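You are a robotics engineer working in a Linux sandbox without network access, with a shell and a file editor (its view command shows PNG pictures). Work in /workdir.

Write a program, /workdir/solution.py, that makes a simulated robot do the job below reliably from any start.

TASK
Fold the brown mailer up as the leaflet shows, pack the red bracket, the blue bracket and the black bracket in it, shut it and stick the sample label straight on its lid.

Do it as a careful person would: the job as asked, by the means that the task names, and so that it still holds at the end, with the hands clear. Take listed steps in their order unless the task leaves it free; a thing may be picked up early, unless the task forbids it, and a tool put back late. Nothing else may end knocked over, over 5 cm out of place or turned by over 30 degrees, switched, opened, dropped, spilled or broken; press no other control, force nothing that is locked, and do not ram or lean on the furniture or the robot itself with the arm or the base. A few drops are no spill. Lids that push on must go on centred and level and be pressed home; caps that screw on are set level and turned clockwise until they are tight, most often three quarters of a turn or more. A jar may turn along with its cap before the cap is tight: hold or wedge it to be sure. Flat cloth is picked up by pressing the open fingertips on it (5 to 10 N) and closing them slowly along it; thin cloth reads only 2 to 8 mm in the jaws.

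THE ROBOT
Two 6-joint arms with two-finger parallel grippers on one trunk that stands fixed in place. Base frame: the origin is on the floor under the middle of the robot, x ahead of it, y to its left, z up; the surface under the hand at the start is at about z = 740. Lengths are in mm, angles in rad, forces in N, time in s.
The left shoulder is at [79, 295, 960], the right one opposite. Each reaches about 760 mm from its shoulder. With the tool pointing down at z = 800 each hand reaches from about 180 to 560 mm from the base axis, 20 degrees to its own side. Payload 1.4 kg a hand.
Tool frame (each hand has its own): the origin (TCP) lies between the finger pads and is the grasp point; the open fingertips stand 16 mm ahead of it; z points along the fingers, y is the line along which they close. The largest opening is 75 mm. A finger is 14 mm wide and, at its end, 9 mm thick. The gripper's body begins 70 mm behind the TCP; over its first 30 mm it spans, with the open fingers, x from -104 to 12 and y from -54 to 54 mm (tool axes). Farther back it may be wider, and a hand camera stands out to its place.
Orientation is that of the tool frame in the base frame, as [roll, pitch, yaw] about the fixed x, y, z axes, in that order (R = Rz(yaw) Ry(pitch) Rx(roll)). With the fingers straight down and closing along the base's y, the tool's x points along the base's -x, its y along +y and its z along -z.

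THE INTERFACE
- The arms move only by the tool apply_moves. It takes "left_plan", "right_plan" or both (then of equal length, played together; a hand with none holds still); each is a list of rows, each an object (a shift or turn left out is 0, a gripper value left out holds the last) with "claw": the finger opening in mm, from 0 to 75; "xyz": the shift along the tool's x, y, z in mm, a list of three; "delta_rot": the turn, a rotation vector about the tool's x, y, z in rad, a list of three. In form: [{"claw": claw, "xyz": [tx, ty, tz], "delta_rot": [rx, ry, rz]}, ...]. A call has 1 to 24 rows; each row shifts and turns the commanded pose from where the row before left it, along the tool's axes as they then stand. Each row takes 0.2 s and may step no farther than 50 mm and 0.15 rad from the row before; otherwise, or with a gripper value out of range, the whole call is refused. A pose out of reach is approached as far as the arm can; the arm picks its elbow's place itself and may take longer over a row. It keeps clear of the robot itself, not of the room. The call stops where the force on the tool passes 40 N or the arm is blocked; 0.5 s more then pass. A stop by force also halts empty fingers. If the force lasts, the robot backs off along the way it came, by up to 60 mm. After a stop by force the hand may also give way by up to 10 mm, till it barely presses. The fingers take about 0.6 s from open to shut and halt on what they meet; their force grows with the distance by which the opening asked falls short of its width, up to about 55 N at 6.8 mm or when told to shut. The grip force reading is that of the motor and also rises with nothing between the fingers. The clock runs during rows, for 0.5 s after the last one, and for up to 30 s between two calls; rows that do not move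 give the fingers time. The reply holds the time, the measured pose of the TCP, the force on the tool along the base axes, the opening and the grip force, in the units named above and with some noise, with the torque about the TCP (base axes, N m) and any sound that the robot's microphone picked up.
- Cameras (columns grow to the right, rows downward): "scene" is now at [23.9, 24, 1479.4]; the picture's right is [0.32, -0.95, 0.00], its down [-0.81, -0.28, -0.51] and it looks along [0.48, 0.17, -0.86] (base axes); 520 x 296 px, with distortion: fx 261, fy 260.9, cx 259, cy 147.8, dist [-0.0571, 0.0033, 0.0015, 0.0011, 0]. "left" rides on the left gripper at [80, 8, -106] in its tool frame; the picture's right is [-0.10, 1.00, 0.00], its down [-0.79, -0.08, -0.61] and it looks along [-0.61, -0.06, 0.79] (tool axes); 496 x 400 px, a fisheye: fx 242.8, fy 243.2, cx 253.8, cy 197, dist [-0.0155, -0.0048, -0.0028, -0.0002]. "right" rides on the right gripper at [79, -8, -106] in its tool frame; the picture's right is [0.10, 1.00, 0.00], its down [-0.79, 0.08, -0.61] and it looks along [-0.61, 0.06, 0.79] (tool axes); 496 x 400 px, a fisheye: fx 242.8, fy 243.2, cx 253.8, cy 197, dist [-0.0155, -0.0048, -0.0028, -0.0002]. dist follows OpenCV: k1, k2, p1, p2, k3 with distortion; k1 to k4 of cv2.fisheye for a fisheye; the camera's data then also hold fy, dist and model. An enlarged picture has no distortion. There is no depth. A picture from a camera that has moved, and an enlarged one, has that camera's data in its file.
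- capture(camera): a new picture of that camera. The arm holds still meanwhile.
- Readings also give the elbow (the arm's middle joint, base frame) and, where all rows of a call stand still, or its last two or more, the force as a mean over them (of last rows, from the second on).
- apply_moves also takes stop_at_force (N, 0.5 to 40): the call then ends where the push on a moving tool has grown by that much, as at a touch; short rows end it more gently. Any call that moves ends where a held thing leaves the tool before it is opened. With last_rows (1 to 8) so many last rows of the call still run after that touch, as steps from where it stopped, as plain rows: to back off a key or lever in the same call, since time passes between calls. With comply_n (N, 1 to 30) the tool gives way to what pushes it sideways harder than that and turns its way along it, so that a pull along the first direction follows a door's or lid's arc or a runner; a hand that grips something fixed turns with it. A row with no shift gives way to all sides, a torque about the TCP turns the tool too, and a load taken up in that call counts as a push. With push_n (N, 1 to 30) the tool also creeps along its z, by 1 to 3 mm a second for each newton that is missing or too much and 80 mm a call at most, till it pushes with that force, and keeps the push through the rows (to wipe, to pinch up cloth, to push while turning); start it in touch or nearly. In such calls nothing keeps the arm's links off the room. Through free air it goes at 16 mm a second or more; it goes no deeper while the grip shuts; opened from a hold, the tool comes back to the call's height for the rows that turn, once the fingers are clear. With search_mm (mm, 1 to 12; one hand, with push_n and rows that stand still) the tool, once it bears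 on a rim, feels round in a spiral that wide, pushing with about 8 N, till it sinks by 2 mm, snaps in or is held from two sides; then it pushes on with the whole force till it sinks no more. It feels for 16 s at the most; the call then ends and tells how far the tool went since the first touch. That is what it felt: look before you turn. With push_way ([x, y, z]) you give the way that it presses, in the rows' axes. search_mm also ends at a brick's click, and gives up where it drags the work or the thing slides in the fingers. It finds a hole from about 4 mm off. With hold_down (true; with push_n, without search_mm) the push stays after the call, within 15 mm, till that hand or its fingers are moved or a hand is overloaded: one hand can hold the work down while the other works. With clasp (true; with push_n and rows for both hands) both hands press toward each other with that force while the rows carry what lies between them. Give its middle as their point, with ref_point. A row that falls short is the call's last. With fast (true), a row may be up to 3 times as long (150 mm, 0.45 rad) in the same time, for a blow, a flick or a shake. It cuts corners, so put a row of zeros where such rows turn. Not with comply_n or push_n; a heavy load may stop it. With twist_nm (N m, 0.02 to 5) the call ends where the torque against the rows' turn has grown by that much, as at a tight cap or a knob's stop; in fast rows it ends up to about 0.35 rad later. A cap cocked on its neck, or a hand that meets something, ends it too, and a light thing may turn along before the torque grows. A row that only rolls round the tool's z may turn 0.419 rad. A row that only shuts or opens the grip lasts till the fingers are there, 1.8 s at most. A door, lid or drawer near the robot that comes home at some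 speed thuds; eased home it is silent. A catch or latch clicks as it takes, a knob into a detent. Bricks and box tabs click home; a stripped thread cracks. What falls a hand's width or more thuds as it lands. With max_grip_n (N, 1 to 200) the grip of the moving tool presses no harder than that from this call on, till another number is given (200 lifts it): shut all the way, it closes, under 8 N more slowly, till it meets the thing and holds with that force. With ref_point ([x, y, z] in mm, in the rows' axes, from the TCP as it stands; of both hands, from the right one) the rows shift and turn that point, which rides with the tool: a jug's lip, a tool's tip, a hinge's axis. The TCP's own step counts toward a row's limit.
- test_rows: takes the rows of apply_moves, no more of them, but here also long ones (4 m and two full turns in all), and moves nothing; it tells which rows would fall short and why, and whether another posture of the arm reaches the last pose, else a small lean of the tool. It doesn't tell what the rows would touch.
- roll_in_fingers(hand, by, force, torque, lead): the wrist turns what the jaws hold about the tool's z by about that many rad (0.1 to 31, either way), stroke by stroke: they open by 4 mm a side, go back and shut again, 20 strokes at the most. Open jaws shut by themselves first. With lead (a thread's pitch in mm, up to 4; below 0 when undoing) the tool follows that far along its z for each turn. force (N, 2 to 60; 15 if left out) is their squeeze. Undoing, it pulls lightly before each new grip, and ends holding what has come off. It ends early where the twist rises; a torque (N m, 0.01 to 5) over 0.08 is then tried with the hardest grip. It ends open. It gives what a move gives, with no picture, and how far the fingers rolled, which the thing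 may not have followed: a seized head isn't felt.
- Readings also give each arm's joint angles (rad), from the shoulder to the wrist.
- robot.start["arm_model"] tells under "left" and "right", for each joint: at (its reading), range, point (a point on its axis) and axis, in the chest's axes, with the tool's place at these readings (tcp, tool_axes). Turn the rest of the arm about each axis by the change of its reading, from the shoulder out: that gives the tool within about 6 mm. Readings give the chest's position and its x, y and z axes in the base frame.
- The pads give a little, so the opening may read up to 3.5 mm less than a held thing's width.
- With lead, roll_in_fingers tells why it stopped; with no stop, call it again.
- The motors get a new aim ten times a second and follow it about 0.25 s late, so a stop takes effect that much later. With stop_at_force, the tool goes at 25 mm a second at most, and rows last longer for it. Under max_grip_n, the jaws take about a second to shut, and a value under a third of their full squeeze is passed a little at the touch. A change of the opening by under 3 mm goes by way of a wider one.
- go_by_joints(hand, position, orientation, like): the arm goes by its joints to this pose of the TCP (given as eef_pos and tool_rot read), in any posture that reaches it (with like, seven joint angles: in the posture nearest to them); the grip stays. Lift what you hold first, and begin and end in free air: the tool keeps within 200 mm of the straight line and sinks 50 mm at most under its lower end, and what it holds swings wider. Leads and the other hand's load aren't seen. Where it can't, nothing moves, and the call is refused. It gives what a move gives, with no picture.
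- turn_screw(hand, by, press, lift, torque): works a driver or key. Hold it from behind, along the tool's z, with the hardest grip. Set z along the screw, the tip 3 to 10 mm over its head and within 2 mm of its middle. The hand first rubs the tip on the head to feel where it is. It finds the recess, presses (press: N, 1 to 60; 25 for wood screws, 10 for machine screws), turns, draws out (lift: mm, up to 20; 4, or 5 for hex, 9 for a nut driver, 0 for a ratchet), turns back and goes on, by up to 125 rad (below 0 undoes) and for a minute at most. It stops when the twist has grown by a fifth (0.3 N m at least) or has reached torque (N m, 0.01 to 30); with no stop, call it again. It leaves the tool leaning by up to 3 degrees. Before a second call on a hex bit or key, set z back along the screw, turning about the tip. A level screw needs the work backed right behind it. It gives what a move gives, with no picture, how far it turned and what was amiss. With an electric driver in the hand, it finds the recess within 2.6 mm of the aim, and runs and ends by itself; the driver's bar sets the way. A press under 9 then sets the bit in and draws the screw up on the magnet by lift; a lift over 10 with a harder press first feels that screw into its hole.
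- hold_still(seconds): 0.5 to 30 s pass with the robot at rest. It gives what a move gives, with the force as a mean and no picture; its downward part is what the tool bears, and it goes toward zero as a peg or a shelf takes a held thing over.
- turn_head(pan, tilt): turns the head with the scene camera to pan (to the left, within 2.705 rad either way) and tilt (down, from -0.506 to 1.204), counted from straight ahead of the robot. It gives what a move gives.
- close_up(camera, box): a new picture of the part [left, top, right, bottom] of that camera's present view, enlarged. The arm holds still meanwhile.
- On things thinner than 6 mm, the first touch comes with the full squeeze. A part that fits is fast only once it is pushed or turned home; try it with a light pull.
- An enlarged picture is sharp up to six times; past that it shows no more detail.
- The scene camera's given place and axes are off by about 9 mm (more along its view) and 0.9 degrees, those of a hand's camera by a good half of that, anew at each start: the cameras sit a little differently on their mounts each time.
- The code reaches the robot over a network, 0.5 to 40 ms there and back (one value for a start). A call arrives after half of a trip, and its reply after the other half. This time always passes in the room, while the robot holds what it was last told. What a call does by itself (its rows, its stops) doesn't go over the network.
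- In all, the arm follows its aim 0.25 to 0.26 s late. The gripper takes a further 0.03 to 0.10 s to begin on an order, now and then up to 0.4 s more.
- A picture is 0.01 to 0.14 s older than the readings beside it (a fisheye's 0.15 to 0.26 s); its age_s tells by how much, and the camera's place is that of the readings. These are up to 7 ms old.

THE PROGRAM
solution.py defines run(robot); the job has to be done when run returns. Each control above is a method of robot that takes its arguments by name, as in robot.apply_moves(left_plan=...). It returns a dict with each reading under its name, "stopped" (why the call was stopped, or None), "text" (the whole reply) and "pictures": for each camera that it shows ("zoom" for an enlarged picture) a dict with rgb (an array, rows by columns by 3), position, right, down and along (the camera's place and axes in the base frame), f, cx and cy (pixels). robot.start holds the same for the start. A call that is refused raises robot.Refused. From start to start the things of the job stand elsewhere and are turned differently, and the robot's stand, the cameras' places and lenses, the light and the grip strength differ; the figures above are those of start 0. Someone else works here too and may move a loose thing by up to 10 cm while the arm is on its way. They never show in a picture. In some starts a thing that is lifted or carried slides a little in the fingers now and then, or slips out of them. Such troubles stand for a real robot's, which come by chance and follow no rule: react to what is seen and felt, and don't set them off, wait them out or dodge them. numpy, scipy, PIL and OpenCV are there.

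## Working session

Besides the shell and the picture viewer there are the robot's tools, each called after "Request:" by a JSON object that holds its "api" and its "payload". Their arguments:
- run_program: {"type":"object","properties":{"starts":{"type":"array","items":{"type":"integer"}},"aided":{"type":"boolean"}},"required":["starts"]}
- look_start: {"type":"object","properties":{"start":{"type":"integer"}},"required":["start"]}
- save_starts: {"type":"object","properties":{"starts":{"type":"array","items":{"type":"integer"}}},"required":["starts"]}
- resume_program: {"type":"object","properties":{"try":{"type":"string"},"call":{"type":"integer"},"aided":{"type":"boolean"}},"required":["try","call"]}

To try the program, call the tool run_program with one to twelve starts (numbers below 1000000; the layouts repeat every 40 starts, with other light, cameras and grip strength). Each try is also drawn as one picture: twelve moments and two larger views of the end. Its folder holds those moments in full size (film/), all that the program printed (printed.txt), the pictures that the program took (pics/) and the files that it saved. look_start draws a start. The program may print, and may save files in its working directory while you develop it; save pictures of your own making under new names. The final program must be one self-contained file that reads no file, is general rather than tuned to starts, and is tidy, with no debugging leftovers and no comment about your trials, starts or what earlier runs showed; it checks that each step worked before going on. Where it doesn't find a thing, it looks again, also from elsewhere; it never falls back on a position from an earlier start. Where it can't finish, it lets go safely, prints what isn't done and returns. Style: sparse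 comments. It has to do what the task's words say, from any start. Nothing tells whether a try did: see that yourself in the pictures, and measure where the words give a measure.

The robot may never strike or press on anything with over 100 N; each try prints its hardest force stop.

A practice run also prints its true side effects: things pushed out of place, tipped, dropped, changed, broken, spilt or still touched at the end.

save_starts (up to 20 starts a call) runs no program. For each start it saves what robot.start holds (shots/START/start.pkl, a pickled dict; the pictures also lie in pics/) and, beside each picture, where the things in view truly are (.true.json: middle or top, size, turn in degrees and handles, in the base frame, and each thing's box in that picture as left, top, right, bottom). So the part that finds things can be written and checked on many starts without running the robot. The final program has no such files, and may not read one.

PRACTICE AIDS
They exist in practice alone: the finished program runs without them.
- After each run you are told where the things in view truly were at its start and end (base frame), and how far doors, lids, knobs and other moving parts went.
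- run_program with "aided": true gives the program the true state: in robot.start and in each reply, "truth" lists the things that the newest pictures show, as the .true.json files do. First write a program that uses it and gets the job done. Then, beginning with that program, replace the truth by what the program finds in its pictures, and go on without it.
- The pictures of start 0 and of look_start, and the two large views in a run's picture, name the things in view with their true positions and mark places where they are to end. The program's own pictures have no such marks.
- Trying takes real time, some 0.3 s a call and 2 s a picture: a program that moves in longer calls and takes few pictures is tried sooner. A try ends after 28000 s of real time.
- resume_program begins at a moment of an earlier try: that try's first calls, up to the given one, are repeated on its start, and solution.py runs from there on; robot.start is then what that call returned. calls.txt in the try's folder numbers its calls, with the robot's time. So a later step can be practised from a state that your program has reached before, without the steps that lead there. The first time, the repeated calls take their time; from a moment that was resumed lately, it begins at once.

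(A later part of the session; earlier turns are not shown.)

Request:
{"api": "run_program", "payload": {"starts": [6,16,4,38,12,9,2,19], "aided": true}}

```text
start 6: the program ran to its end; ended at 1259 s after 655 calls; force stops 0; side effects: sample box left side is still touched; sample box left roll is still touched; sample box left inner is still touched; picture: runs/127_start6/film.png
truly, at the start (base frame, mm): brown mailer middle [451.0, 53.0, 741.0], turned -86.0 degrees; red bracket middle [473.0, -246.0, 758.0], turned -1.0 degrees; brown mailer inside top [455.0, 53.0, 743.0], turned -86.0 degrees; blue bracket middle [364.0, -201.0, 758.0], turned 106.0 degrees; black bracket middle [401.0, -269.0, 758.0], turned -48.0 degrees; sample label middle [614.0, -165.0, 815.0], turned -74.0 degrees; brown mailer front wall middle [367.0, 46.0, 741.0], turned to 0.0 degrees (shut 90.0, open 0.0); brown mailer right front ear middle [376.0, -68.0, 741.0], turned to -0.0 degrees (shut 90.0, open 0.0); brown mailer right inner wall middle [466.0, -134.0, 741.0], turned to 0.0 degrees (shut 90.0, open 0.0); brown mailer left front ear middle [359.0, 161.0, 741.0], turned to -0.0 degrees (shut 90.0, open 0.0); pallet bracket middle [420.0, -373.0, 762.0], turned -93.0 degrees; brown mailer right wall top middle [463.0, -102.0, 741.0], turned to 0.0 degrees (shut 90.0, open 0.0); brown mailer right outer wall middle [461.0, -70.0, 741.0], turned to -0.0 degrees (shut 90.0, open 0.0); pallet bracket middle [420.0, -427.0, 762.0], turned -90.0 degrees; brown mailer left outer wall middle [442.0, 175.0, 741.0], turned to -0.0 degrees (shut 90.0, open 0.0); pallet bracket middle [520.0, -373.0, 762.0], turned -88.0 degrees
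truly, at the end (base frame, mm): brown mailer middle [295.0, 296.0, 919.0], turned -103.0 degrees; red bracket middle [473.0, -246.0, 758.0], turned -1.0 degrees; brown mailer inside top [299.0, 295.0, 919.0], turned -103.0 degrees; blue bracket middle [364.0, -201.0, 758.0], turned 106.0 degrees; black bracket middle [401.0, -269.0, 758.0], turned -48.0 degrees; sample label middle [614.0, -165.0, 815.0], turned -74.0 degrees; brown mailer left inner wall middle [317.0, 329.0, 1057.0], turned to 101.1 degrees (shut 90.0, open 0.0); brown mailer left wall top middle [317.0, 357.0, 1056.0], turned to 1.1 degrees (shut 90.0, open 0.0); brown mailer left outer wall middle [312.0, 353.0, 1024.0], turned to 26.8 degrees (shut 90.0, open 0.0); brown mailer left front ear middle [277.0, 324.0, 1015.0], turned to 86.9 degrees (shut 90.0, open 0.0); brown mailer left back ear middle [348.0, 322.0, 1007.0], turned to 82.7 degrees (shut 90.0, open 0.0); brown mailer left lid wing middle [399.0, 262.0, 1053.0], turned to 0.4 degrees (shut 90.0, open 0.0); brown mailer front wall middle [240.0, 273.0, 944.0], turned to 86.7 degrees (shut 90.0, open 0.0); brown mailer back wall middle [360.0, 272.0, 926.0], turned to 77.5 degrees (shut 90.0, open 0.0); brown mailer lid middle [385.0, 205.0, 968.0], turned to -1.0 degrees (shut 90.0, open 0.0); brown mailer tuck flap middle [410.0, 140.0, 1009.0], turned to -0.0 degrees (shut 90.0, open 0.0)
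truly, parts that move: brown mailer front wall turns from 90 (shut) to 0 (open) degrees: 0 at the start, 0 to 145.9 on the way, 86.7 at the end; brown mailer right front ear turns from 90 (shut) to 0 (open) degrees: -0 at the start, -26.3 to -0 on the way, -9.3 at the end; brown mailer right inner wall turns from 90 (shut) to 0 (open) degrees: 0 at the start, -0.1 to 1.5 on the way, 1.5 at the end; brown mailer left front ear turns from 90 (shut) to 0 (open) degrees: -0 at the start, -26.3 to 147.9 on the way, 86.9 at the end; brown mailer right wall top turns from 90 (shut) to 0 (open) degrees: 0 at the start, -0.1 to 1.9 on the way, 1.9 at the end; brown mailer right outer wall turns from 90 (shut) to 0 (open) degrees: -0 at the start, -0.2 to 7.7 on the way, 4.4 at the end; brown mailer left outer wall turns from 90 (shut) to 0 (open) degrees: -0 at the start, -0.1 to 91.7 on the way, 26.8 at the end; brown mailer right back ear turns from 90 (shut) to 0 (open) degrees: 0 at the start, -30.6 to 12.1 on the way, -13.2 at the end

start 16: the program ran to its end; ended at 1276 s after 744 calls; force stops 1, the hardest at 40 N; side effects: none; picture: runs/127_start16/film.png
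truly, at the start (base frame, mm): brown mailer middle [478.0, 246.0, 741.0], turned -131.0 degrees; red bracket middle [532.0, -75.0, 758.0], turned -164.0 degrees; brown mailer inside top [481.0, 243.0, 743.0], turned -131.0 degrees; blue bracket middle [468.0, -211.0, 758.0], turned 18.0 degrees; black bracket middle [440.0, -72.0, 758.0], turned -155.0 degrees; sample label middle [678.0, -155.0, 815.0], turned -101.0 degrees; brown mailer right front ear middle [339.0, 214.0, 741.0], turned to -0.0 degrees (shut 90.0, open 0.0); brown mailer right outer wall middle [398.0, 153.0, 741.0], turned to -0.0 degrees (shut 90.0, open 0.0); brown mailer right wall top middle [377.0, 128.0, 741.0], turned to 0.0 degrees (shut 90.0, open 0.0); brown mailer right inner wall middle [356.0, 104.0, 741.0], turned to 0.0 degrees (shut 90.0, open 0.0); brown mailer front wall middle [413.0, 301.0, 741.0], turned to 0.0 degrees (shut 90.0, open 0.0); brown mailer right back ear middle [467.0, 104.0, 741.0], turned to 0.0 degrees (shut 90.0, open 0.0); brown mailer back wall middle [543.0, 190.0, 741.0], turned to -0.0 degrees (shut 90.0, open 0.0); brown mailer right lid wing middle [539.0, 56.0, 741.0], turned to 0.0 degrees (shut 90.0, open 0.0); pallet bracket middle [470.0, -427.0, 762.0], turned -90.0 degrees; pallet bracket middle [470.0, -481.0, 762.0], turned -87.0 degrees
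truly, at the end (base frame, mm): brown mailer middle [425.0, -102.0, 741.0], turned -89.0 degrees; red bracket middle [431.0, -148.0, 761.0], turned 86.0 degrees; brown mailer inside top [429.0, -102.0, 743.0], turned -89.0 degrees; blue bracket middle [419.0, -105.0, 761.0], turned 94.0 degrees; black bracket middle [434.0, -61.0, 761.0], turned -92.0 degrees; sample label middle [678.0, -155.0, 815.0], turned -101.0 degrees; brown mailer tuck flap middle [421.0, -102.0, 908.0], turned to 53.0 degrees (shut 90.0, open 0.0); brown mailer right lid wing middle [448.0, -178.0, 844.0], turned to 103.4 degrees (shut 90.0, open 0.0); brown mailer right wall top middle [427.0, -192.0, 800.0], turned to 83.6 degrees (shut 90.0, open 0.0); brown mailer right front ear middle [393.0, -193.0, 771.0], turned to 89.5 degrees (shut 90.0, open 0.0); brown mailer right outer wall middle [427.0, -195.0, 771.0], turned to 89.5 degrees (shut 90.0, open 0.0); brown mailer right inner wall middle [427.0, -188.0, 772.0], turned to 95.6 degrees (shut 90.0, open 0.0); brown mailer lid middle [466.0, -101.0, 850.0], turned to 26.1 degrees (shut 90.0, open 0.0); pallet bracket middle [470.0, -373.0, 762.0], turned -93.0 degrees; pallet bracket middle [470.0, -427.0, 762.0], turned -90.0 degrees; brown mailer front wall middle [367.0, -103.0, 770.0], turned to 85.8 degrees (shut 90.0, open 0.0)
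truly, parts that move: brown mailer right front ear turns from 90 (shut) to 0 (open) degrees: -0 at the start, -29.5 to 139.2 on the way, 89.5 at the end; brown mailer right outer wall turns from 90 (shut) to 0 (open) degrees: -0 at the start, -7 to 90.6 on the way, 89.5 at the end; brown mailer right wall top turns from 90 (shut) to 0 (open) degrees: 0 at the start, -0.1 to 98.2 on the way, 83.6 at the end; brown mailer right inner wall turns from 90 (shut) to 0 (open) degrees: 0 at the start, -6.5 to 109.1 on the way, 95.6 at the end; brown mailer front wall turns from 90 (shut) to 0 (open) degrees: 0 at the start, 0 to 147.4 on the way, 85.8 at the end; brown mailer right back ear turns from 90 (shut) to 0 (open) degrees: 0 at the start, -30.8 to 154.2 on the way, 89.5 at the end; brown mailer back wall turns from 90 (shut) to 0 (open) degrees: -0 at the start, -0.1 to 146 on the way, 85.5 at the end; brown mailer right lid wing turns from 90 (shut) to 0 (open) degrees: 0 at the start, -20.9 to 172 on the way, 103.4 at the end

start 4: the program ran to its end; ended at 1585 s after 831 calls; force stops 1, the hardest at 40 N; side effects: none; picture: runs/127_start4/film.png
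truly, at the start (base frame, mm): brown mailer middle [465.0, 251.0, 741.0], turned -92.0 degrees; red bracket middle [360.0, 16.0, 758.0], turned -96.0 degrees; brown mailer inside top [469.0, 250.0, 743.0], turned -92.0 degrees; blue bracket middle [370.0, -50.0, 758.0], turned 73.0 degrees; black bracket middle [460.0, -139.0, 758.0], turned 37.0 degrees; sample label middle [590.0, -102.0, 815.0], turned -70.0 degrees; pallet bracket middle [420.0, -381.0, 762.0], turned -87.0 degrees; pallet bracket middle [420.0, -327.0, 762.0], turned -90.0 degrees; brown mailer right front ear middle [377.0, 139.0, 741.0], turned to -0.0 degrees (shut 90.0, open 0.0); pallet bracket middle [420.0, -273.0, 762.0], turned -93.0 degrees; brown mailer front wall middle [380.0, 254.0, 741.0], turned to 0.0 degrees (shut 90.0, open 0.0); shallow bracket tray middle [470.0, -327.0, 747.0], turned -90.0 degrees; pallet bracket middle [520.0, -381.0, 762.0], turned -89.0 degrees; brown mailer right outer wall middle [461.0, 128.0, 741.0], turned to -0.0 degrees (shut 90.0, open 0.0); pallet bracket middle [520.0, -327.0, 762.0], turned -92.0 degrees; brown mailer right wall top middle [459.0, 96.0, 741.0], turned to 0.0 degrees (shut 90.0, open 0.0)
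truly, at the end (base frame, mm): brown mailer middle [450.0, 144.0, 741.0], turned -78.0 degrees; red bracket middle [344.0, 5.0, 758.0], turned -88.0 degrees; brown mailer inside top [454.0, 145.0, 743.0], turned -78.0 degrees; blue bracket middle [361.0, -52.0, 758.0], turned 69.0 degrees; black bracket middle [460.0, -139.0, 758.0], turned 37.0 degrees; sample label middle [590.0, -102.0, 815.0], turned -70.0 degrees; brown mailer left inner wall middle [424.0, 263.0, 820.0], turned to 34.7 degrees (shut 90.0, open 0.0); brown mailer left wall top middle [422.0, 272.0, 790.0], turned to 23.1 degrees (shut 90.0, open 0.0); brown mailer left lid wing middle [520.0, 265.0, 849.0], turned to 0.7 degrees (shut 90.0, open 0.0); brown mailer left front ear middle [389.0, 226.0, 776.0], turned to 82.0 degrees (shut 90.0, open 0.0); brown mailer left outer wall middle [426.0, 253.0, 764.0], turned to 51.1 degrees (shut 90.0, open 0.0); pallet bracket middle [420.0, -327.0, 762.0], turned -90.0 degrees; brown mailer left back ear middle [472.0, 241.0, 776.0], turned to 89.0 degrees (shut 90.0, open 0.0); pallet bracket middle [420.0, -381.0, 762.0], turned -87.0 degrees; pallet bracket middle [420.0, -273.0, 762.0], turned -93.0 degrees; brown mailer tuck flap middle [570.0, 170.0, 923.0], turned to 0.1 degrees (shut 90.0, open 0.0)
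truly, parts that move: brown mailer right front ear turns from 90 (shut) to 0 (open) degrees: -0 at the start, -20.3 to 144 on the way, 84.6 at the end; brown mailer front wall turns from 90 (shut) to 0 (open) degrees: 0 at the start, 0 to 145.5 on the way, 71.4 at the end; brown mailer right outer wall turns from 90 (shut) to 0 (open) degrees: -0 at the start, -0 to 3.5 on the way, 0.3 at the end; brown mailer right wall top turns from 90 (shut) to 0 (open) degrees: 0 at the start, -0.1 to 0.2 on the way, 0.1 at the end; brown mailer left front ear turns from 90 (shut) to 0 (open) degrees: -0 at the start, -20.3 to 140 on the way, 82 at the end; brown mailer left outer wall turns from 90 (shut) to 0 (open) degrees: -0 at the start, -0 to 91 on the way, 51.1 at the end; brown mailer left wall top turns from 90 (shut) to 0 (open) degrees: 0 at the start, -1.4 to 83.7 on the way, 23.1 at the end; brown mailer back wall turns from 90 (shut) to 0 (open) degrees: -0 at the start, -0.1 to 146.4 on the way, 70.7 at the end

start 38: the program ran to its end; ended at 1098 s after 598 calls; force stops 0; side effects: none; picture: runs/127_start38/film.png
truly, at the start (base frame, mm): brown mailer middle [404.0, 88.0, 741.0], turned -58.0 degrees; red bracket middle [316.0, -170.0, 758.0], turned -11.0 degrees; brown mailer inside top [407.0, 90.0, 743.0], turned -58.0 degrees; blue bracket middle [440.0, -279.0, 758.0], turned -141.0 degrees; black bracket middle [407.0, -167.0, 758.0], turned 7.0 degrees; sample label middle [572.0, -117.0, 815.0], turned -94.0 degrees; pallet bracket middle [370.0, -373.0, 762.0], turned -93.0 degrees; brown mailer front wall middle [331.0, 43.0, 741.0], turned to 0.0 degrees (shut 90.0, open 0.0); brown mailer left front ear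 middle [272.0, 141.0, 741.0], turned to -0.0 degrees (shut 90.0, open 0.0); pallet bracket middle [470.0, -373.0, 762.0], turned -88.0 degrees; pallet bracket middle [370.0, -427.0, 762.0], turned -90.0 degrees; shallow bracket tray middle [420.0, -427.0, 747.0], turned -90.0 degrees; brown mailer left outer wall middle [339.0, 192.0, 741.0], turned to -0.0 degrees (shut 90.0, open 0.0); pallet bracket middle [470.0, -427.0, 762.0], turned -92.0 degrees; brown mailer right front ear middle [393.0, -54.0, 741.0], turned to -0.0 degrees (shut 90.0, open 0.0); brown mailer left wall top middle [322.0, 220.0, 741.0], turned to 0.0 degrees (shut 90.0, open 0.0)
truly, at the end (base frame, mm): brown mailer middle [476.0, 268.0, 799.0], turned -127.0 degrees; red bracket middle [316.0, -170.0, 758.0], turned -11.0 degrees; brown mailer inside top [477.0, 267.0, 796.0], turned -127.0 degrees; blue bracket middle [440.0, -279.0, 758.0], turned -141.0 degrees; black bracket middle [407.0, -167.0, 758.0], turned 7.0 degrees; sample label middle [572.0, -117.0, 815.0], turned -94.0 degrees; brown mailer front wall middle [495.0, 255.0, 861.0], turned to 84.4 degrees (shut 90.0, open 0.0); brown mailer right front ear middle [426.0, 163.0, 862.0], turned to 1.5 degrees (shut 90.0, open 0.0); brown mailer right outer wall middle [403.0, 170.0, 802.0], turned to -0.3 degrees (shut 90.0, open 0.0); pallet bracket middle [370.0, -373.0, 762.0], turned -93.0 degrees; brown mailer right wall top middle [383.0, 144.0, 802.0], turned to -0.7 degrees (shut 90.0, open 0.0); pallet bracket middle [370.0, -427.0, 762.0], turned -90.0 degrees; brown mailer right inner wall middle [364.0, 119.0, 803.0], turned to -0.4 degrees (shut 90.0, open 0.0); pallet bracket middle [470.0, -373.0, 762.0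], turned -88.0 degrees; pallet bracket middle [370.0, -481.0, 762.0], turned -87.0 degrees; brown mailer left inner wall middle [552.0, 319.0, 800.0], turned to 99.3 degrees (shut 90.0, open 0.0)
truly, parts that move: brown mailer front wall turns from 90 (shut) to 0 (open) degrees: 0 at the start, 0 to 145.6 on the way, 84.4 at the end; brown mailer left front ear turns from 90 (shut) to 0 (open) degrees: -0 at the start, -20.7 to 143.7 on the way, 89.5 at the end; brown mailer left outer wall turns from 90 (shut) to 0 (open) degrees: -0 at the start, -0.2 to 90.6 on the way, 89.6 at the end; brown mailer right front ear turns from 90 (shut) to 0 (open) degrees: -0 at the start, -20.7 to 3.4 on the way, 1.5 at the end; brown mailer left wall top turns from 90 (shut) to 0 (open) degrees: 0 at the start, 0 to 98.2 on the way, 79.8 at the end; brown mailer right inner wall turns from 90 (shut) to 0 (open) degrees: 0 at the start, -1.1 to 0.4 on the way, -0.4 at the end; brown mailer left inner wall turns from 90 (shut) to 0 (open) degrees: 0 at the start, -7.1 to 110.2 on the way, 99.3 at the end; brown mailer left back ear turns from 90 (shut) to 0 (open) degrees: 0 at the start, -26 to 146.8 on the way, 89.5 at the end

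start 12: the program ran to its end; ended at 1260 s after 715 calls; force stops 0; side effects: none; picture: runs/127_start12/film.png
truly, at the start (base frame, mm): brown mailer middle [531.0, 77.0, 741.0], turned 11.0 degrees; red bracket middle [478.0, -102.0, 758.0], turned -43.0 degrees; brown mailer inside top [530.0, 81.0, 743.0], turned 11.0 degrees; blue bracket middle [538.0, -336.0, 758.0], turned 37.0 degrees; black bracket middle [399.0, -252.0, 758.0], turned 38.0 degrees; sample label middle [617.0, -220.0, 815.0], turned -89.0 degrees; brown mailer left inner wall middle [347.0, 41.0, 741.0], turned to 0.0 degrees (shut 90.0, open 0.0); brown mailer left wall top middle [379.0, 47.0, 741.0], turned to 0.0 degrees (shut 90.0, open 0.0); brown mailer left back ear middle [402.0, 138.0, 741.0], turned to 0.0 degrees (shut 90.0, open 0.0); brown mailer left outer wall middle [410.0, 54.0, 741.0], turned to -0.0 degrees (shut 90.0, open 0.0); brown mailer left front ear middle [434.0, -28.0, 741.0], turned to -0.0 degrees (shut 90.0, open 0.0); pallet bracket middle [420.0, -423.0, 762.0], turned -93.0 degrees; brown mailer left lid wing middle [396.0, 225.0, 741.0], turned to 0.0 degrees (shut 90.0, open 0.0); pallet bracket middle [520.0, -423.0, 762.0], turned -88.0 degrees; pallet bracket middle [420.0, -477.0, 762.0], turned -90.0 degrees; brown mailer back wall middle [514.0, 161.0, 741.0], turned to -0.0 degrees (shut 90.0, open 0.0)
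truly, at the end (base frame, mm): brown mailer middle [414.0, -69.0, 741.0], turned -97.0 degrees; red bracket middle [425.0, -72.0, 761.0], turned -97.0 degrees; brown mailer inside top [418.0, -70.0, 743.0], turned -97.0 degrees; blue bracket middle [413.0, -116.0, 761.0], turned 81.0 degrees; black bracket middle [423.0, -29.0, 761.0], turned 86.0 degrees; sample label middle [617.0, -220.0, 815.0], turned -89.0 degrees; brown mailer right lid wing middle [429.0, -149.0, 847.0], turned to 103.4 degrees (shut 90.0, open 0.0); brown mailer tuck flap middle [419.0, -70.0, 913.0], turned to 52.2 degrees (shut 90.0, open 0.0); brown mailer right wall top middle [403.0, -159.0, 800.0], turned to 81.5 degrees (shut 90.0, open 0.0); pallet bracket middle [420.0, -423.0, 762.0], turned -93.0 degrees; brown mailer right front ear middle [369.0, -154.0, 771.0], turned to 89.4 degrees (shut 90.0, open 0.0); brown mailer right outer wall middle [402.0, -162.0, 771.0], turned to 89.5 degrees (shut 90.0, open 0.0); brown mailer right inner wall middle [403.0, -155.0, 772.0], turned to 97.7 degrees (shut 90.0, open 0.0); pallet bracket middle [420.0, -477.0, 762.0], turned -90.0 degrees; brown mailer lid middle [459.0, -75.0, 852.0], turned to 22.1 degrees (shut 90.0, open 0.0); pallet bracket middle [520.0, -423.0, 762.0], turned -88.0 degrees
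truly, parts that move: brown mailer left inner wall turns from 90 (shut) to 0 (open) degrees: 0 at the start, -5.7 to 108.2 on the way, 98.3 at the end; brown mailer left wall top turns from 90 (shut) to 0 (open) degrees: 0 at the start, 0 to 93.2 on the way, 80.9 at the end; brown mailer left back ear turns from 90 (shut) to 0 (open) degrees: 0 at the start, -26.1 to 143.1 on the way, 89.5 at the end; brown mailer left outer wall turns from 90 (shut) to 0 (open) degrees: -0 at the start, -0.1 to 90.5 on the way, 89.5 at the end; brown mailer left front ear turns from 90 (shut) to 0 (open) degrees: -0 at the start, -15.7 to 134 on the way, 89.5 at the end; brown mailer left lid wing turns from 90 (shut) to 0 (open) degrees: 0 at the start, -0.3 to 172 on the way, 103.5 at the end; brown mailer back wall turns from 90 (shut) to 0 (open) degrees: -0 at the start, -0.5 to 147.1 on the way, 85.2 at the end; brown mailer tuck flap turns from 90 (shut) to 0 (open) degrees: -0 at the start, -0.5 to 91.7 on the way, 52.2 at the end

start 9: the program ran to its end; ended at 1466 s after 769 calls; force stops 1, the hardest at 40 N; side effects: none; picture: runs/127_start9/film.png
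truly, at the start (base frame, mm): brown mailer middle [477.0, 277.0, 741.0], turned -74.0 degrees; red bracket middle [448.0, -11.0, 758.0], turned -116.0 degrees; brown mailer inside top [481.0, 278.0, 743.0], turned -74.0 degrees; blue bracket middle [401.0, -157.0, 758.0], turned -39.0 degrees; black bracket middle [646.0, -160.0, 758.0], turned 95.0 degrees; sample label middle [625.0, -52.0, 815.0], turned -94.0 degrees; brown mailer right front ear middle [427.0, 144.0, 741.0], turned to -0.0 degrees (shut 90.0, open 0.0); pallet bracket middle [470.0, -381.0, 762.0], turned -87.0 degrees; brown mailer front wall middle [395.0, 254.0, 741.0], turned to 0.0 degrees (shut 90.0, open 0.0); pallet bracket middle [470.0, -327.0, 762.0], turned -90.0 degrees; pallet bracket middle [470.0, -273.0, 762.0], turned -93.0 degrees; brown mailer right outer wall middle [510.0, 159.0, 741.0], turned to -0.0 degrees (shut 90.0, open 0.0); brown mailer left front ear middle [365.0, 365.0, 741.0], turned to -0.0 degrees (shut 90.0, open 0.0); brown mailer right wall top middle [518.0, 128.0, 741.0], turned to 0.0 degrees (shut 90.0, open 0.0); shallow bracket tray middle [520.0, -327.0, 747.0], turned -90.0 degrees; brown mailer right inner wall middle [527.0, 97.0, 741.0], turned to 0.0 degrees (shut 90.0, open 0.0)
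truly, at the end (base frame, mm): brown mailer middle [422.0, 211.0, 741.0], turned -96.0 degrees; red bracket middle [513.0, -171.0, 758.0], turned -89.0 degrees; brown mailer inside top [426.0, 211.0, 743.0], turned -96.0 degrees; blue bracket middle [401.0, -157.0, 758.0], turned -39.0 degrees; black bracket middle [646.0, -160.0, 758.0], turned 95.0 degrees; sample label middle [625.0, -52.0, 815.0], turned -94.0 degrees; brown mailer tuck flap middle [506.0, 202.0, 933.0], turned to 0.0 degrees (shut 90.0, open 0.0); brown mailer left inner wall middle [433.0, 316.0, 807.0], turned to 77.3 degrees (shut 90.0, open 0.0); brown mailer left lid wing middle [505.0, 306.0, 854.0], turned to 0.6 degrees (shut 90.0, open 0.0); brown mailer left wall top middle [435.0, 341.0, 790.0], turned to 23.9 degrees (shut 90.0, open 0.0); brown mailer left front ear middle [396.0, 308.0, 772.0], turned to 80.3 degrees (shut 90.0, open 0.0); brown mailer lid middle [494.0, 204.0, 853.0], turned to -0.7 degrees (shut 90.0, open 0.0); brown mailer front wall middle [362.0, 217.0, 770.0], turned to 81.9 degrees (shut 90.0, open 0.0); brown mailer left outer wall middle [434.0, 322.0, 764.0], turned to 51.3 degrees (shut 90.0, open 0.0); brown mailer left back ear middle [467.0, 298.0, 772.0], turned to 87.0 degrees (shut 90.0, open 0.0); pallet bracket middle [470.0, -327.0, 762.0], turned -90.0 degrees
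truly, parts that move: brown mailer right front ear turns from 90 (shut) to 0 (open) degrees: -0 at the start, -23.9 to -0 on the way, -8.1 at the end; brown mailer front wall turns from 90 (shut) to 0 (open) degrees: 0 at the start, 0 to 146.8 on the way, 81.9 at the end; brown mailer right outer wall turns from 90 (shut) to 0 (open) degrees: -0 at the start, -0.1 to 3.5 on the way, 0.7 at the end; brown mailer left front ear turns from 90 (shut) to 0 (open) degrees: -0 at the start, -23.9 to 133.6 on the way, 80.3 at the end; brown mailer right wall top turns from 90 (shut) to 0 (open) degrees: 0 at the start, 0 to 0.5 on the way, 0.4 at the end; brown mailer right inner wall turns from 90 (shut) to 0 (open) degrees: 0 at the start, 0 to 0.3 on the way, 0.2 at the end; brown mailer left outer wall turns from 90 (shut) to 0 (open) degrees: -0 at the start, -0 to 91.6 on the way, 51.3 at the end; brown mailer left wall top turns from 90 (shut) to 0 (open) degrees: 0 at the start, -7 to 81.3 on the way, 23.9 at the end

start 2: the program ran to its end; ended at 972 s after 548 calls; force stops 2, the hardest at 40 N; side effects: none; picture: runs/127_start2/film.png
truly, at the start (base frame, mm): brown mailer middle [447.0, 358.0, 741.0], turned -94.0 degrees; red bracket middle [392.0, -94.0, 758.0], turned -6.0 degrees; brown mailer inside top [451.0, 358.0, 743.0], turned -94.0 degrees; blue bracket middle [465.0, 75.0, 758.0], turned -50.0 degrees; black bracket middle [352.0, 83.0, 758.0], turned 161.0 degrees; sample label middle [627.0, 105.0, 815.0], turned -123.0 degrees; brown mailer right front ear middle [356.0, 249.0, 741.0], turned to -0.0 degrees (shut 90.0, open 0.0); brown mailer front wall middle [362.0, 363.0, 741.0], turned to 0.0 degrees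 (shut 90.0, open 0.0); brown mailer right outer wall middle [439.0, 236.0, 741.0], turned to -0.0 degrees (shut 90.0, open 0.0); brown mailer right wall top middle [437.0, 203.0, 741.0], turned to 0.0 degrees (shut 90.0, open 0.0); brown mailer right inner wall middle [435.0, 172.0, 741.0], turned to 0.0 degrees (shut 90.0, open 0.0); brown mailer left front ear middle [371.0, 478.0, 741.0], turned to -0.0 degrees (shut 90.0, open 0.0); pallet bracket middle [420.0, -223.0, 762.0], turned -93.0 degrees; brown mailer right back ear middle [524.0, 238.0, 741.0], turned to 0.0 degrees (shut 90.0, open 0.0); brown mailer left outer wall middle [455.0, 480.0, 741.0], turned to -0.0 degrees (shut 90.0, open 0.0); brown mailer back wall middle [533.0, 352.0, 741.0], turned to -0.0 degrees (shut 90.0, open 0.0)
truly, at the end (base frame, mm): brown mailer middle [385.0, 207.0, 741.0], turned -96.0 degrees; red bracket middle [394.0, -106.0, 758.0], turned -6.0 degrees; brown mailer inside top [389.0, 206.0, 743.0], turned -96.0 degrees; blue bracket middle [503.0, -113.0, 758.0], turned -89.0 degrees; black bracket middle [482.0, -57.0, 758.0], turned 90.0 degrees; sample label middle [627.0, 105.0, 815.0], turned -124.0 degrees; brown mailer tuck flap middle [465.0, 198.0, 933.0], turned to -0.0 degrees (shut 90.0, open 0.0); brown mailer left lid wing middle [465.0, 302.0, 855.0], turned to 1.2 degrees (shut 90.0, open 0.0); brown mailer left wall top middle [394.0, 296.0, 800.0], turned to 83.1 degrees (shut 90.0, open 0.0); brown mailer left front ear middle [359.0, 300.0, 772.0], turned to 89.4 degrees (shut 90.0, open 0.0); brown mailer lid middle [454.0, 199.0, 854.0], turned to -1.0 degrees (shut 90.0, open 0.0); brown mailer left inner wall middle [394.0, 293.0, 772.0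], turned to 96.1 degrees (shut 90.0, open 0.0); brown mailer left outer wall middle [394.0, 300.0, 771.0], turned to 89.5 degrees (shut 90.0, open 0.0); brown mailer front wall middle [325.0, 213.0, 770.0], turned to 83.4 degrees (shut 90.0, open 0.0); brown mailer left back ear middle [429.0, 293.0, 772.0], turned to 89.4 degrees (shut 90.0, open 0.0); pallet bracket middle [420.0, -331.0, 762.0], turned -87.0 degrees
truly, parts that move: brown mailer right front ear turns from 90 (shut) to 0 (open) degrees: -0 at the start, -97.1 to -0 on the way, -38.4 at the end; brown mailer front wall turns from 90 (shut) to 0 (open) degrees: 0 at the start, 0 to 147.5 on the way, 83.4 at the end; brown mailer right outer wall turns from 90 (shut) to 0 (open) degrees: -0 at the start, -0.1 to 40.2 on the way, 25.6 at the end; brown mailer right wall top turns from 90 (shut) to 0 (open) degrees: 0 at the start, -0.1 to 1.9 on the way, 1.7 at the end; brown mailer right inner wall turns from 90 (shut) to 0 (open) degrees: 0 at the start, -0.1 to 1.8 on the way, 1.6 at the end; brown mailer left front ear turns from 90 (shut) to 0 (open) degrees: -0 at the start, -30 to 133.5 on the way, 89.4 at the end; brown mailer right back ear turns from 90 (shut) to 0 (open) degrees: 0 at the start, -30.2 to 12.8 on the way, -17.4 at the end; brown mailer left outer wall turns from 90 (shut) to 0 (open) degrees: -0 at the start, -0 to 90.5 on the way, 89.5 at the end

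start 19: the program ran to its end; ended at 1227 s after 627 calls; force stops 0; side effects: sample box left side is still touched; sample box left roll is still touched; sample box left inner is still touched; sample red is still touched; picture: runs/127_start19/film.png
truly, at the start (base frame, mm): brown mailer middle [438.0, 272.0, 741.0], turned 53.0 degrees; red bracket middle [323.0, 24.0, 758.0], turned -176.0 degrees; brown mailer inside top [435.0, 274.0, 743.0], turned 53.0 degrees; blue bracket middle [432.0, 50.0, 758.0], turned -67.0 degrees; black bracket middle [338.0, -126.0, 758.0], turned 156.0 degrees; sample label middle [495.0, -103.0, 815.0], turned -57.0 degrees; brown mailer left back ear middle [302.0, 231.0, 741.0], turned to 0.0 degrees (shut 90.0, open 0.0); brown mailer left outer wall middle [364.0, 174.0, 741.0], turned to -0.0 degrees (shut 90.0, open 0.0); brown mailer left wall top middle [344.0, 148.0, 741.0], turned to 0.0 degrees (shut 90.0, open 0.0); pallet bracket middle [370.0, -331.0, 762.0], turned -87.0 degrees; brown mailer left inner wall middle [325.0, 123.0, 741.0], turned to 0.0 degrees (shut 90.0, open 0.0); brown mailer back wall middle [370.0, 324.0, 741.0], turned to -0.0 degrees (shut 90.0, open 0.0); brown mailer left lid wing middle [240.0, 293.0, 741.0], turned to 0.0 degrees (shut 90.0, open 0.0); pallet bracket middle [370.0, -277.0, 762.0], turned -90.0 degrees; brown mailer left front ear middle [436.0, 129.0, 741.0], turned to -0.0 degrees (shut 90.0, open 0.0); brown mailer lid middle [303.0, 374.0, 741.0], turned to -0.0 degrees (shut 90.0, open 0.0)
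truly, at the end (base frame, mm): brown mailer middle [306.0, 293.0, 923.0], turned -103.0 degrees; red bracket middle [139.0, -79.0, 65.0], turned -26.0 degrees; brown mailer inside top [310.0, 292.0, 923.0], turned -103.0 degrees; blue bracket middle [412.0, -144.0, 758.0], turned -92.0 degrees; black bracket middle [338.0, -126.0, 758.0], turned 156.0 degrees; sample label middle [495.0, -103.0, 815.0], turned -57.0 degrees; brown mailer left inner wall middle [325.0, 327.0, 1066.0], turned to 91.5 degrees (shut 90.0, open 0.0); brown mailer left outer wall middle [321.0, 349.0, 1029.0], turned to 21.0 degrees (shut 90.0, open 0.0); brown mailer left wall top middle [325.0, 355.0, 1061.0], turned to 5.0 degrees (shut 90.0, open 0.0); brown mailer left front ear middle [284.0, 322.0, 1024.0], turned to 73.2 degrees (shut 90.0, open 0.0); brown mailer left back ear middle [358.0, 311.0, 1012.0], turned to 87.1 degrees (shut 90.0, open 0.0); brown mailer left lid wing middle [409.0, 251.0, 1057.0], turned to 0.8 degrees (shut 90.0, open 0.0); brown mailer front wall middle [248.0, 272.0, 945.0], turned to 84.9 degrees (shut 90.0, open 0.0); brown mailer back wall middle [371.0, 266.0, 930.0], turned to 73.5 degrees (shut 90.0, open 0.0); brown mailer lid middle [396.0, 197.0, 971.0], turned to -0.3 degrees (shut 90.0, open 0.0); brown mailer tuck flap middle [420.0, 131.0, 1009.0], turned to 0.0 degrees (shut 90.0, open 0.0)
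truly, parts that move: brown mailer left back ear turns from 90 (shut) to 0 (open) degrees: 0 at the start, -23 to 148.5 on the way, 87.1 at the end; brown mailer left outer wall turns from 90 (shut) to 0 (open) degrees: -0 at the start, -0 to 90.5 on the way, 21 at the end; brown mailer left wall top turns from 90 (shut) to 0 (open) degrees: 0 at the start, -4.7 to 88 on the way, 5 at the end; brown mailer left inner wall turns from 90 (shut) to 0 (open) degrees: 0 at the start, -6.5 to 135.4 on the way, 91.5 at the end; brown mailer back wall turns from 90 (shut) to 0 (open) degrees: -0 at the start, -0.5 to 146 on the way, 73.5 at the end; brown mailer left lid wing turns from 90 (shut) to 0 (open) degrees: 0 at the start, 0 to 1.4 on the way, 0.8 at the end; brown mailer left front ear turns from 90 (shut) to 0 (open) degrees: -0 at the start, -19.8 to 140.2 on the way, 73.2 at the end; brown mailer lid turns from 90 (shut) to 0 (open) degrees: -0 at the start, -1.9 to 2.1 on the way, -0.3 at the end
```

```bash
cd /workdir; ls -la runs | tail -12; cat tmp/top.txt 2>/dev/null | head -20; wc -l src/*; cat tmp/cfg.py
```

```text
drwxr-xr-x   4 agent agent 4096 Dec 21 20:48 125_start6
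drwxr-xr-x   4 agent agent 4096 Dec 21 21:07 126_start38
drwxr-xr-x   4 agent agent 4096 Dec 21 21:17 126_start4
drwxr-xr-x   4 agent agent 4096 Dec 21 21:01 126_start6
drwxr-xr-x   4 agent agent 4096 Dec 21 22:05 127_start12
drwxr-xr-x   4 agent agent 4096 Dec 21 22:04 127_start16
drwxr-xr-x   4 agent agent 4096 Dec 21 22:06 127_start19
drwxr-xr-x   4 agent agent 4096 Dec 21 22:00 127_start2
drwxr-xr-x   4 agent agent 4096 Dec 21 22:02 127_start38
drwxr-xr-x   4 agent agent 4096 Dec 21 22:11 127_start4
drwxr-xr-x   4 agent agent 4096 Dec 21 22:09 127_start6
drwxr-xr-x   4 agent agent 4096 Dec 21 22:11 127_start9
%Cpu(s):  4.8 us,  2.4 sy,  0.0 ni, 90.5 id,  0.0 wa,  0.0 hi,  0.0 si,  2.4 st 
    1 root      10 -10   79056  21828   9876 S   9.8   0.5   1:09.54 process_a+
 6099 agent     20   0   19212  15536   8796 S   9.8   0.4   0:00.30 python3.13
    2 root      20   0       0      0      0 S   0.0   0.0   0:00.00 kthreadd
%Cpu(s):  0.0 us,  0.0 sy,  0.0 ni,100.0 id,  0.0 wa,  0.0 hi,  0.0 si,  0.0 st 
    1 root      10 -10   79400  22324   9876 S   0.0   0.5   1:10.49 process_a+
    2 root      20   0       0      0      0 S   0.0   0.0   0:00.00 kthreadd
    3 root      20   0       0      0      0 S   0.0   0.0   0:00.00 pool_work+
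%Cpu(s): 15.0 us,  0.0 sy,  0.0 ni, 85.0 id,  0.0 wa,  0.0 hi,  0.0 si,  0.0 st 
 6103 agent     20   0  554596 134844  62868 S   9.9   3.3   0:15.06 python3.13
 6098 agent     20   0   19572  16008   8768 S   4.9   0.4   0:01.66 python3.13
 6138 agent     20   0   19412  15748   8772 S   4.9   0.4   0:01.48 python3.13
%Cpu(s):  5.0 us,  5.0 sy,  0.0 ni, 90.0 id,  0.0 wa,  0.0 hi,  0.0 si,  0.0 st 
    1 root      10 -10   78564  21604   9876 S   4.9   0.5   1:12.20 process_a+
 6082 agent     20   0   19400  15764   8720 S   4.9   0.4   0:02.45 python3.13
 6138 agent     20   0   19412  15820   8772 S   4.9   0.4   0:02.16 python3.13
%Cpu(s): 97.6 us,  2.4 sy,  0.0 ni,  0.0 id,  0.0 wa,  0.0 hi,  0.0 si,  0.0 st 
 6089 agent     20   0  561592 142136  62952 R  47.3   3.5   0:22.82 python3.13
 6097 agent     20   0  534944 148368  63248 R  47.3   3.6   0:22.24 python3.13
 6117 agent     20   0  558988 139836  63376 R  47.3   3.4   0:18.73 python3.13
   294 src/a_base.py
   159 src/b_rig.py
   108 src/c_box.py
   147 src/d_see.py
   119 src/e_cal.py
   359 src/f_plan.py
   463 src/g_ways.py
   125 src/h_find.py
    88 src/i_watch.py
   722 src/j_job.py
  2584 total
STOP=(); MAXFAIL=3; STEPS=26; SEEN=('seat',); WATCHED=[s+' '+p for s in SIDES for p in ('outer','top','inner')]
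def prepare(job): trace(job,('haul','set_front','set_back','close_side','pack','fold_flaps','shut','stick'))
```

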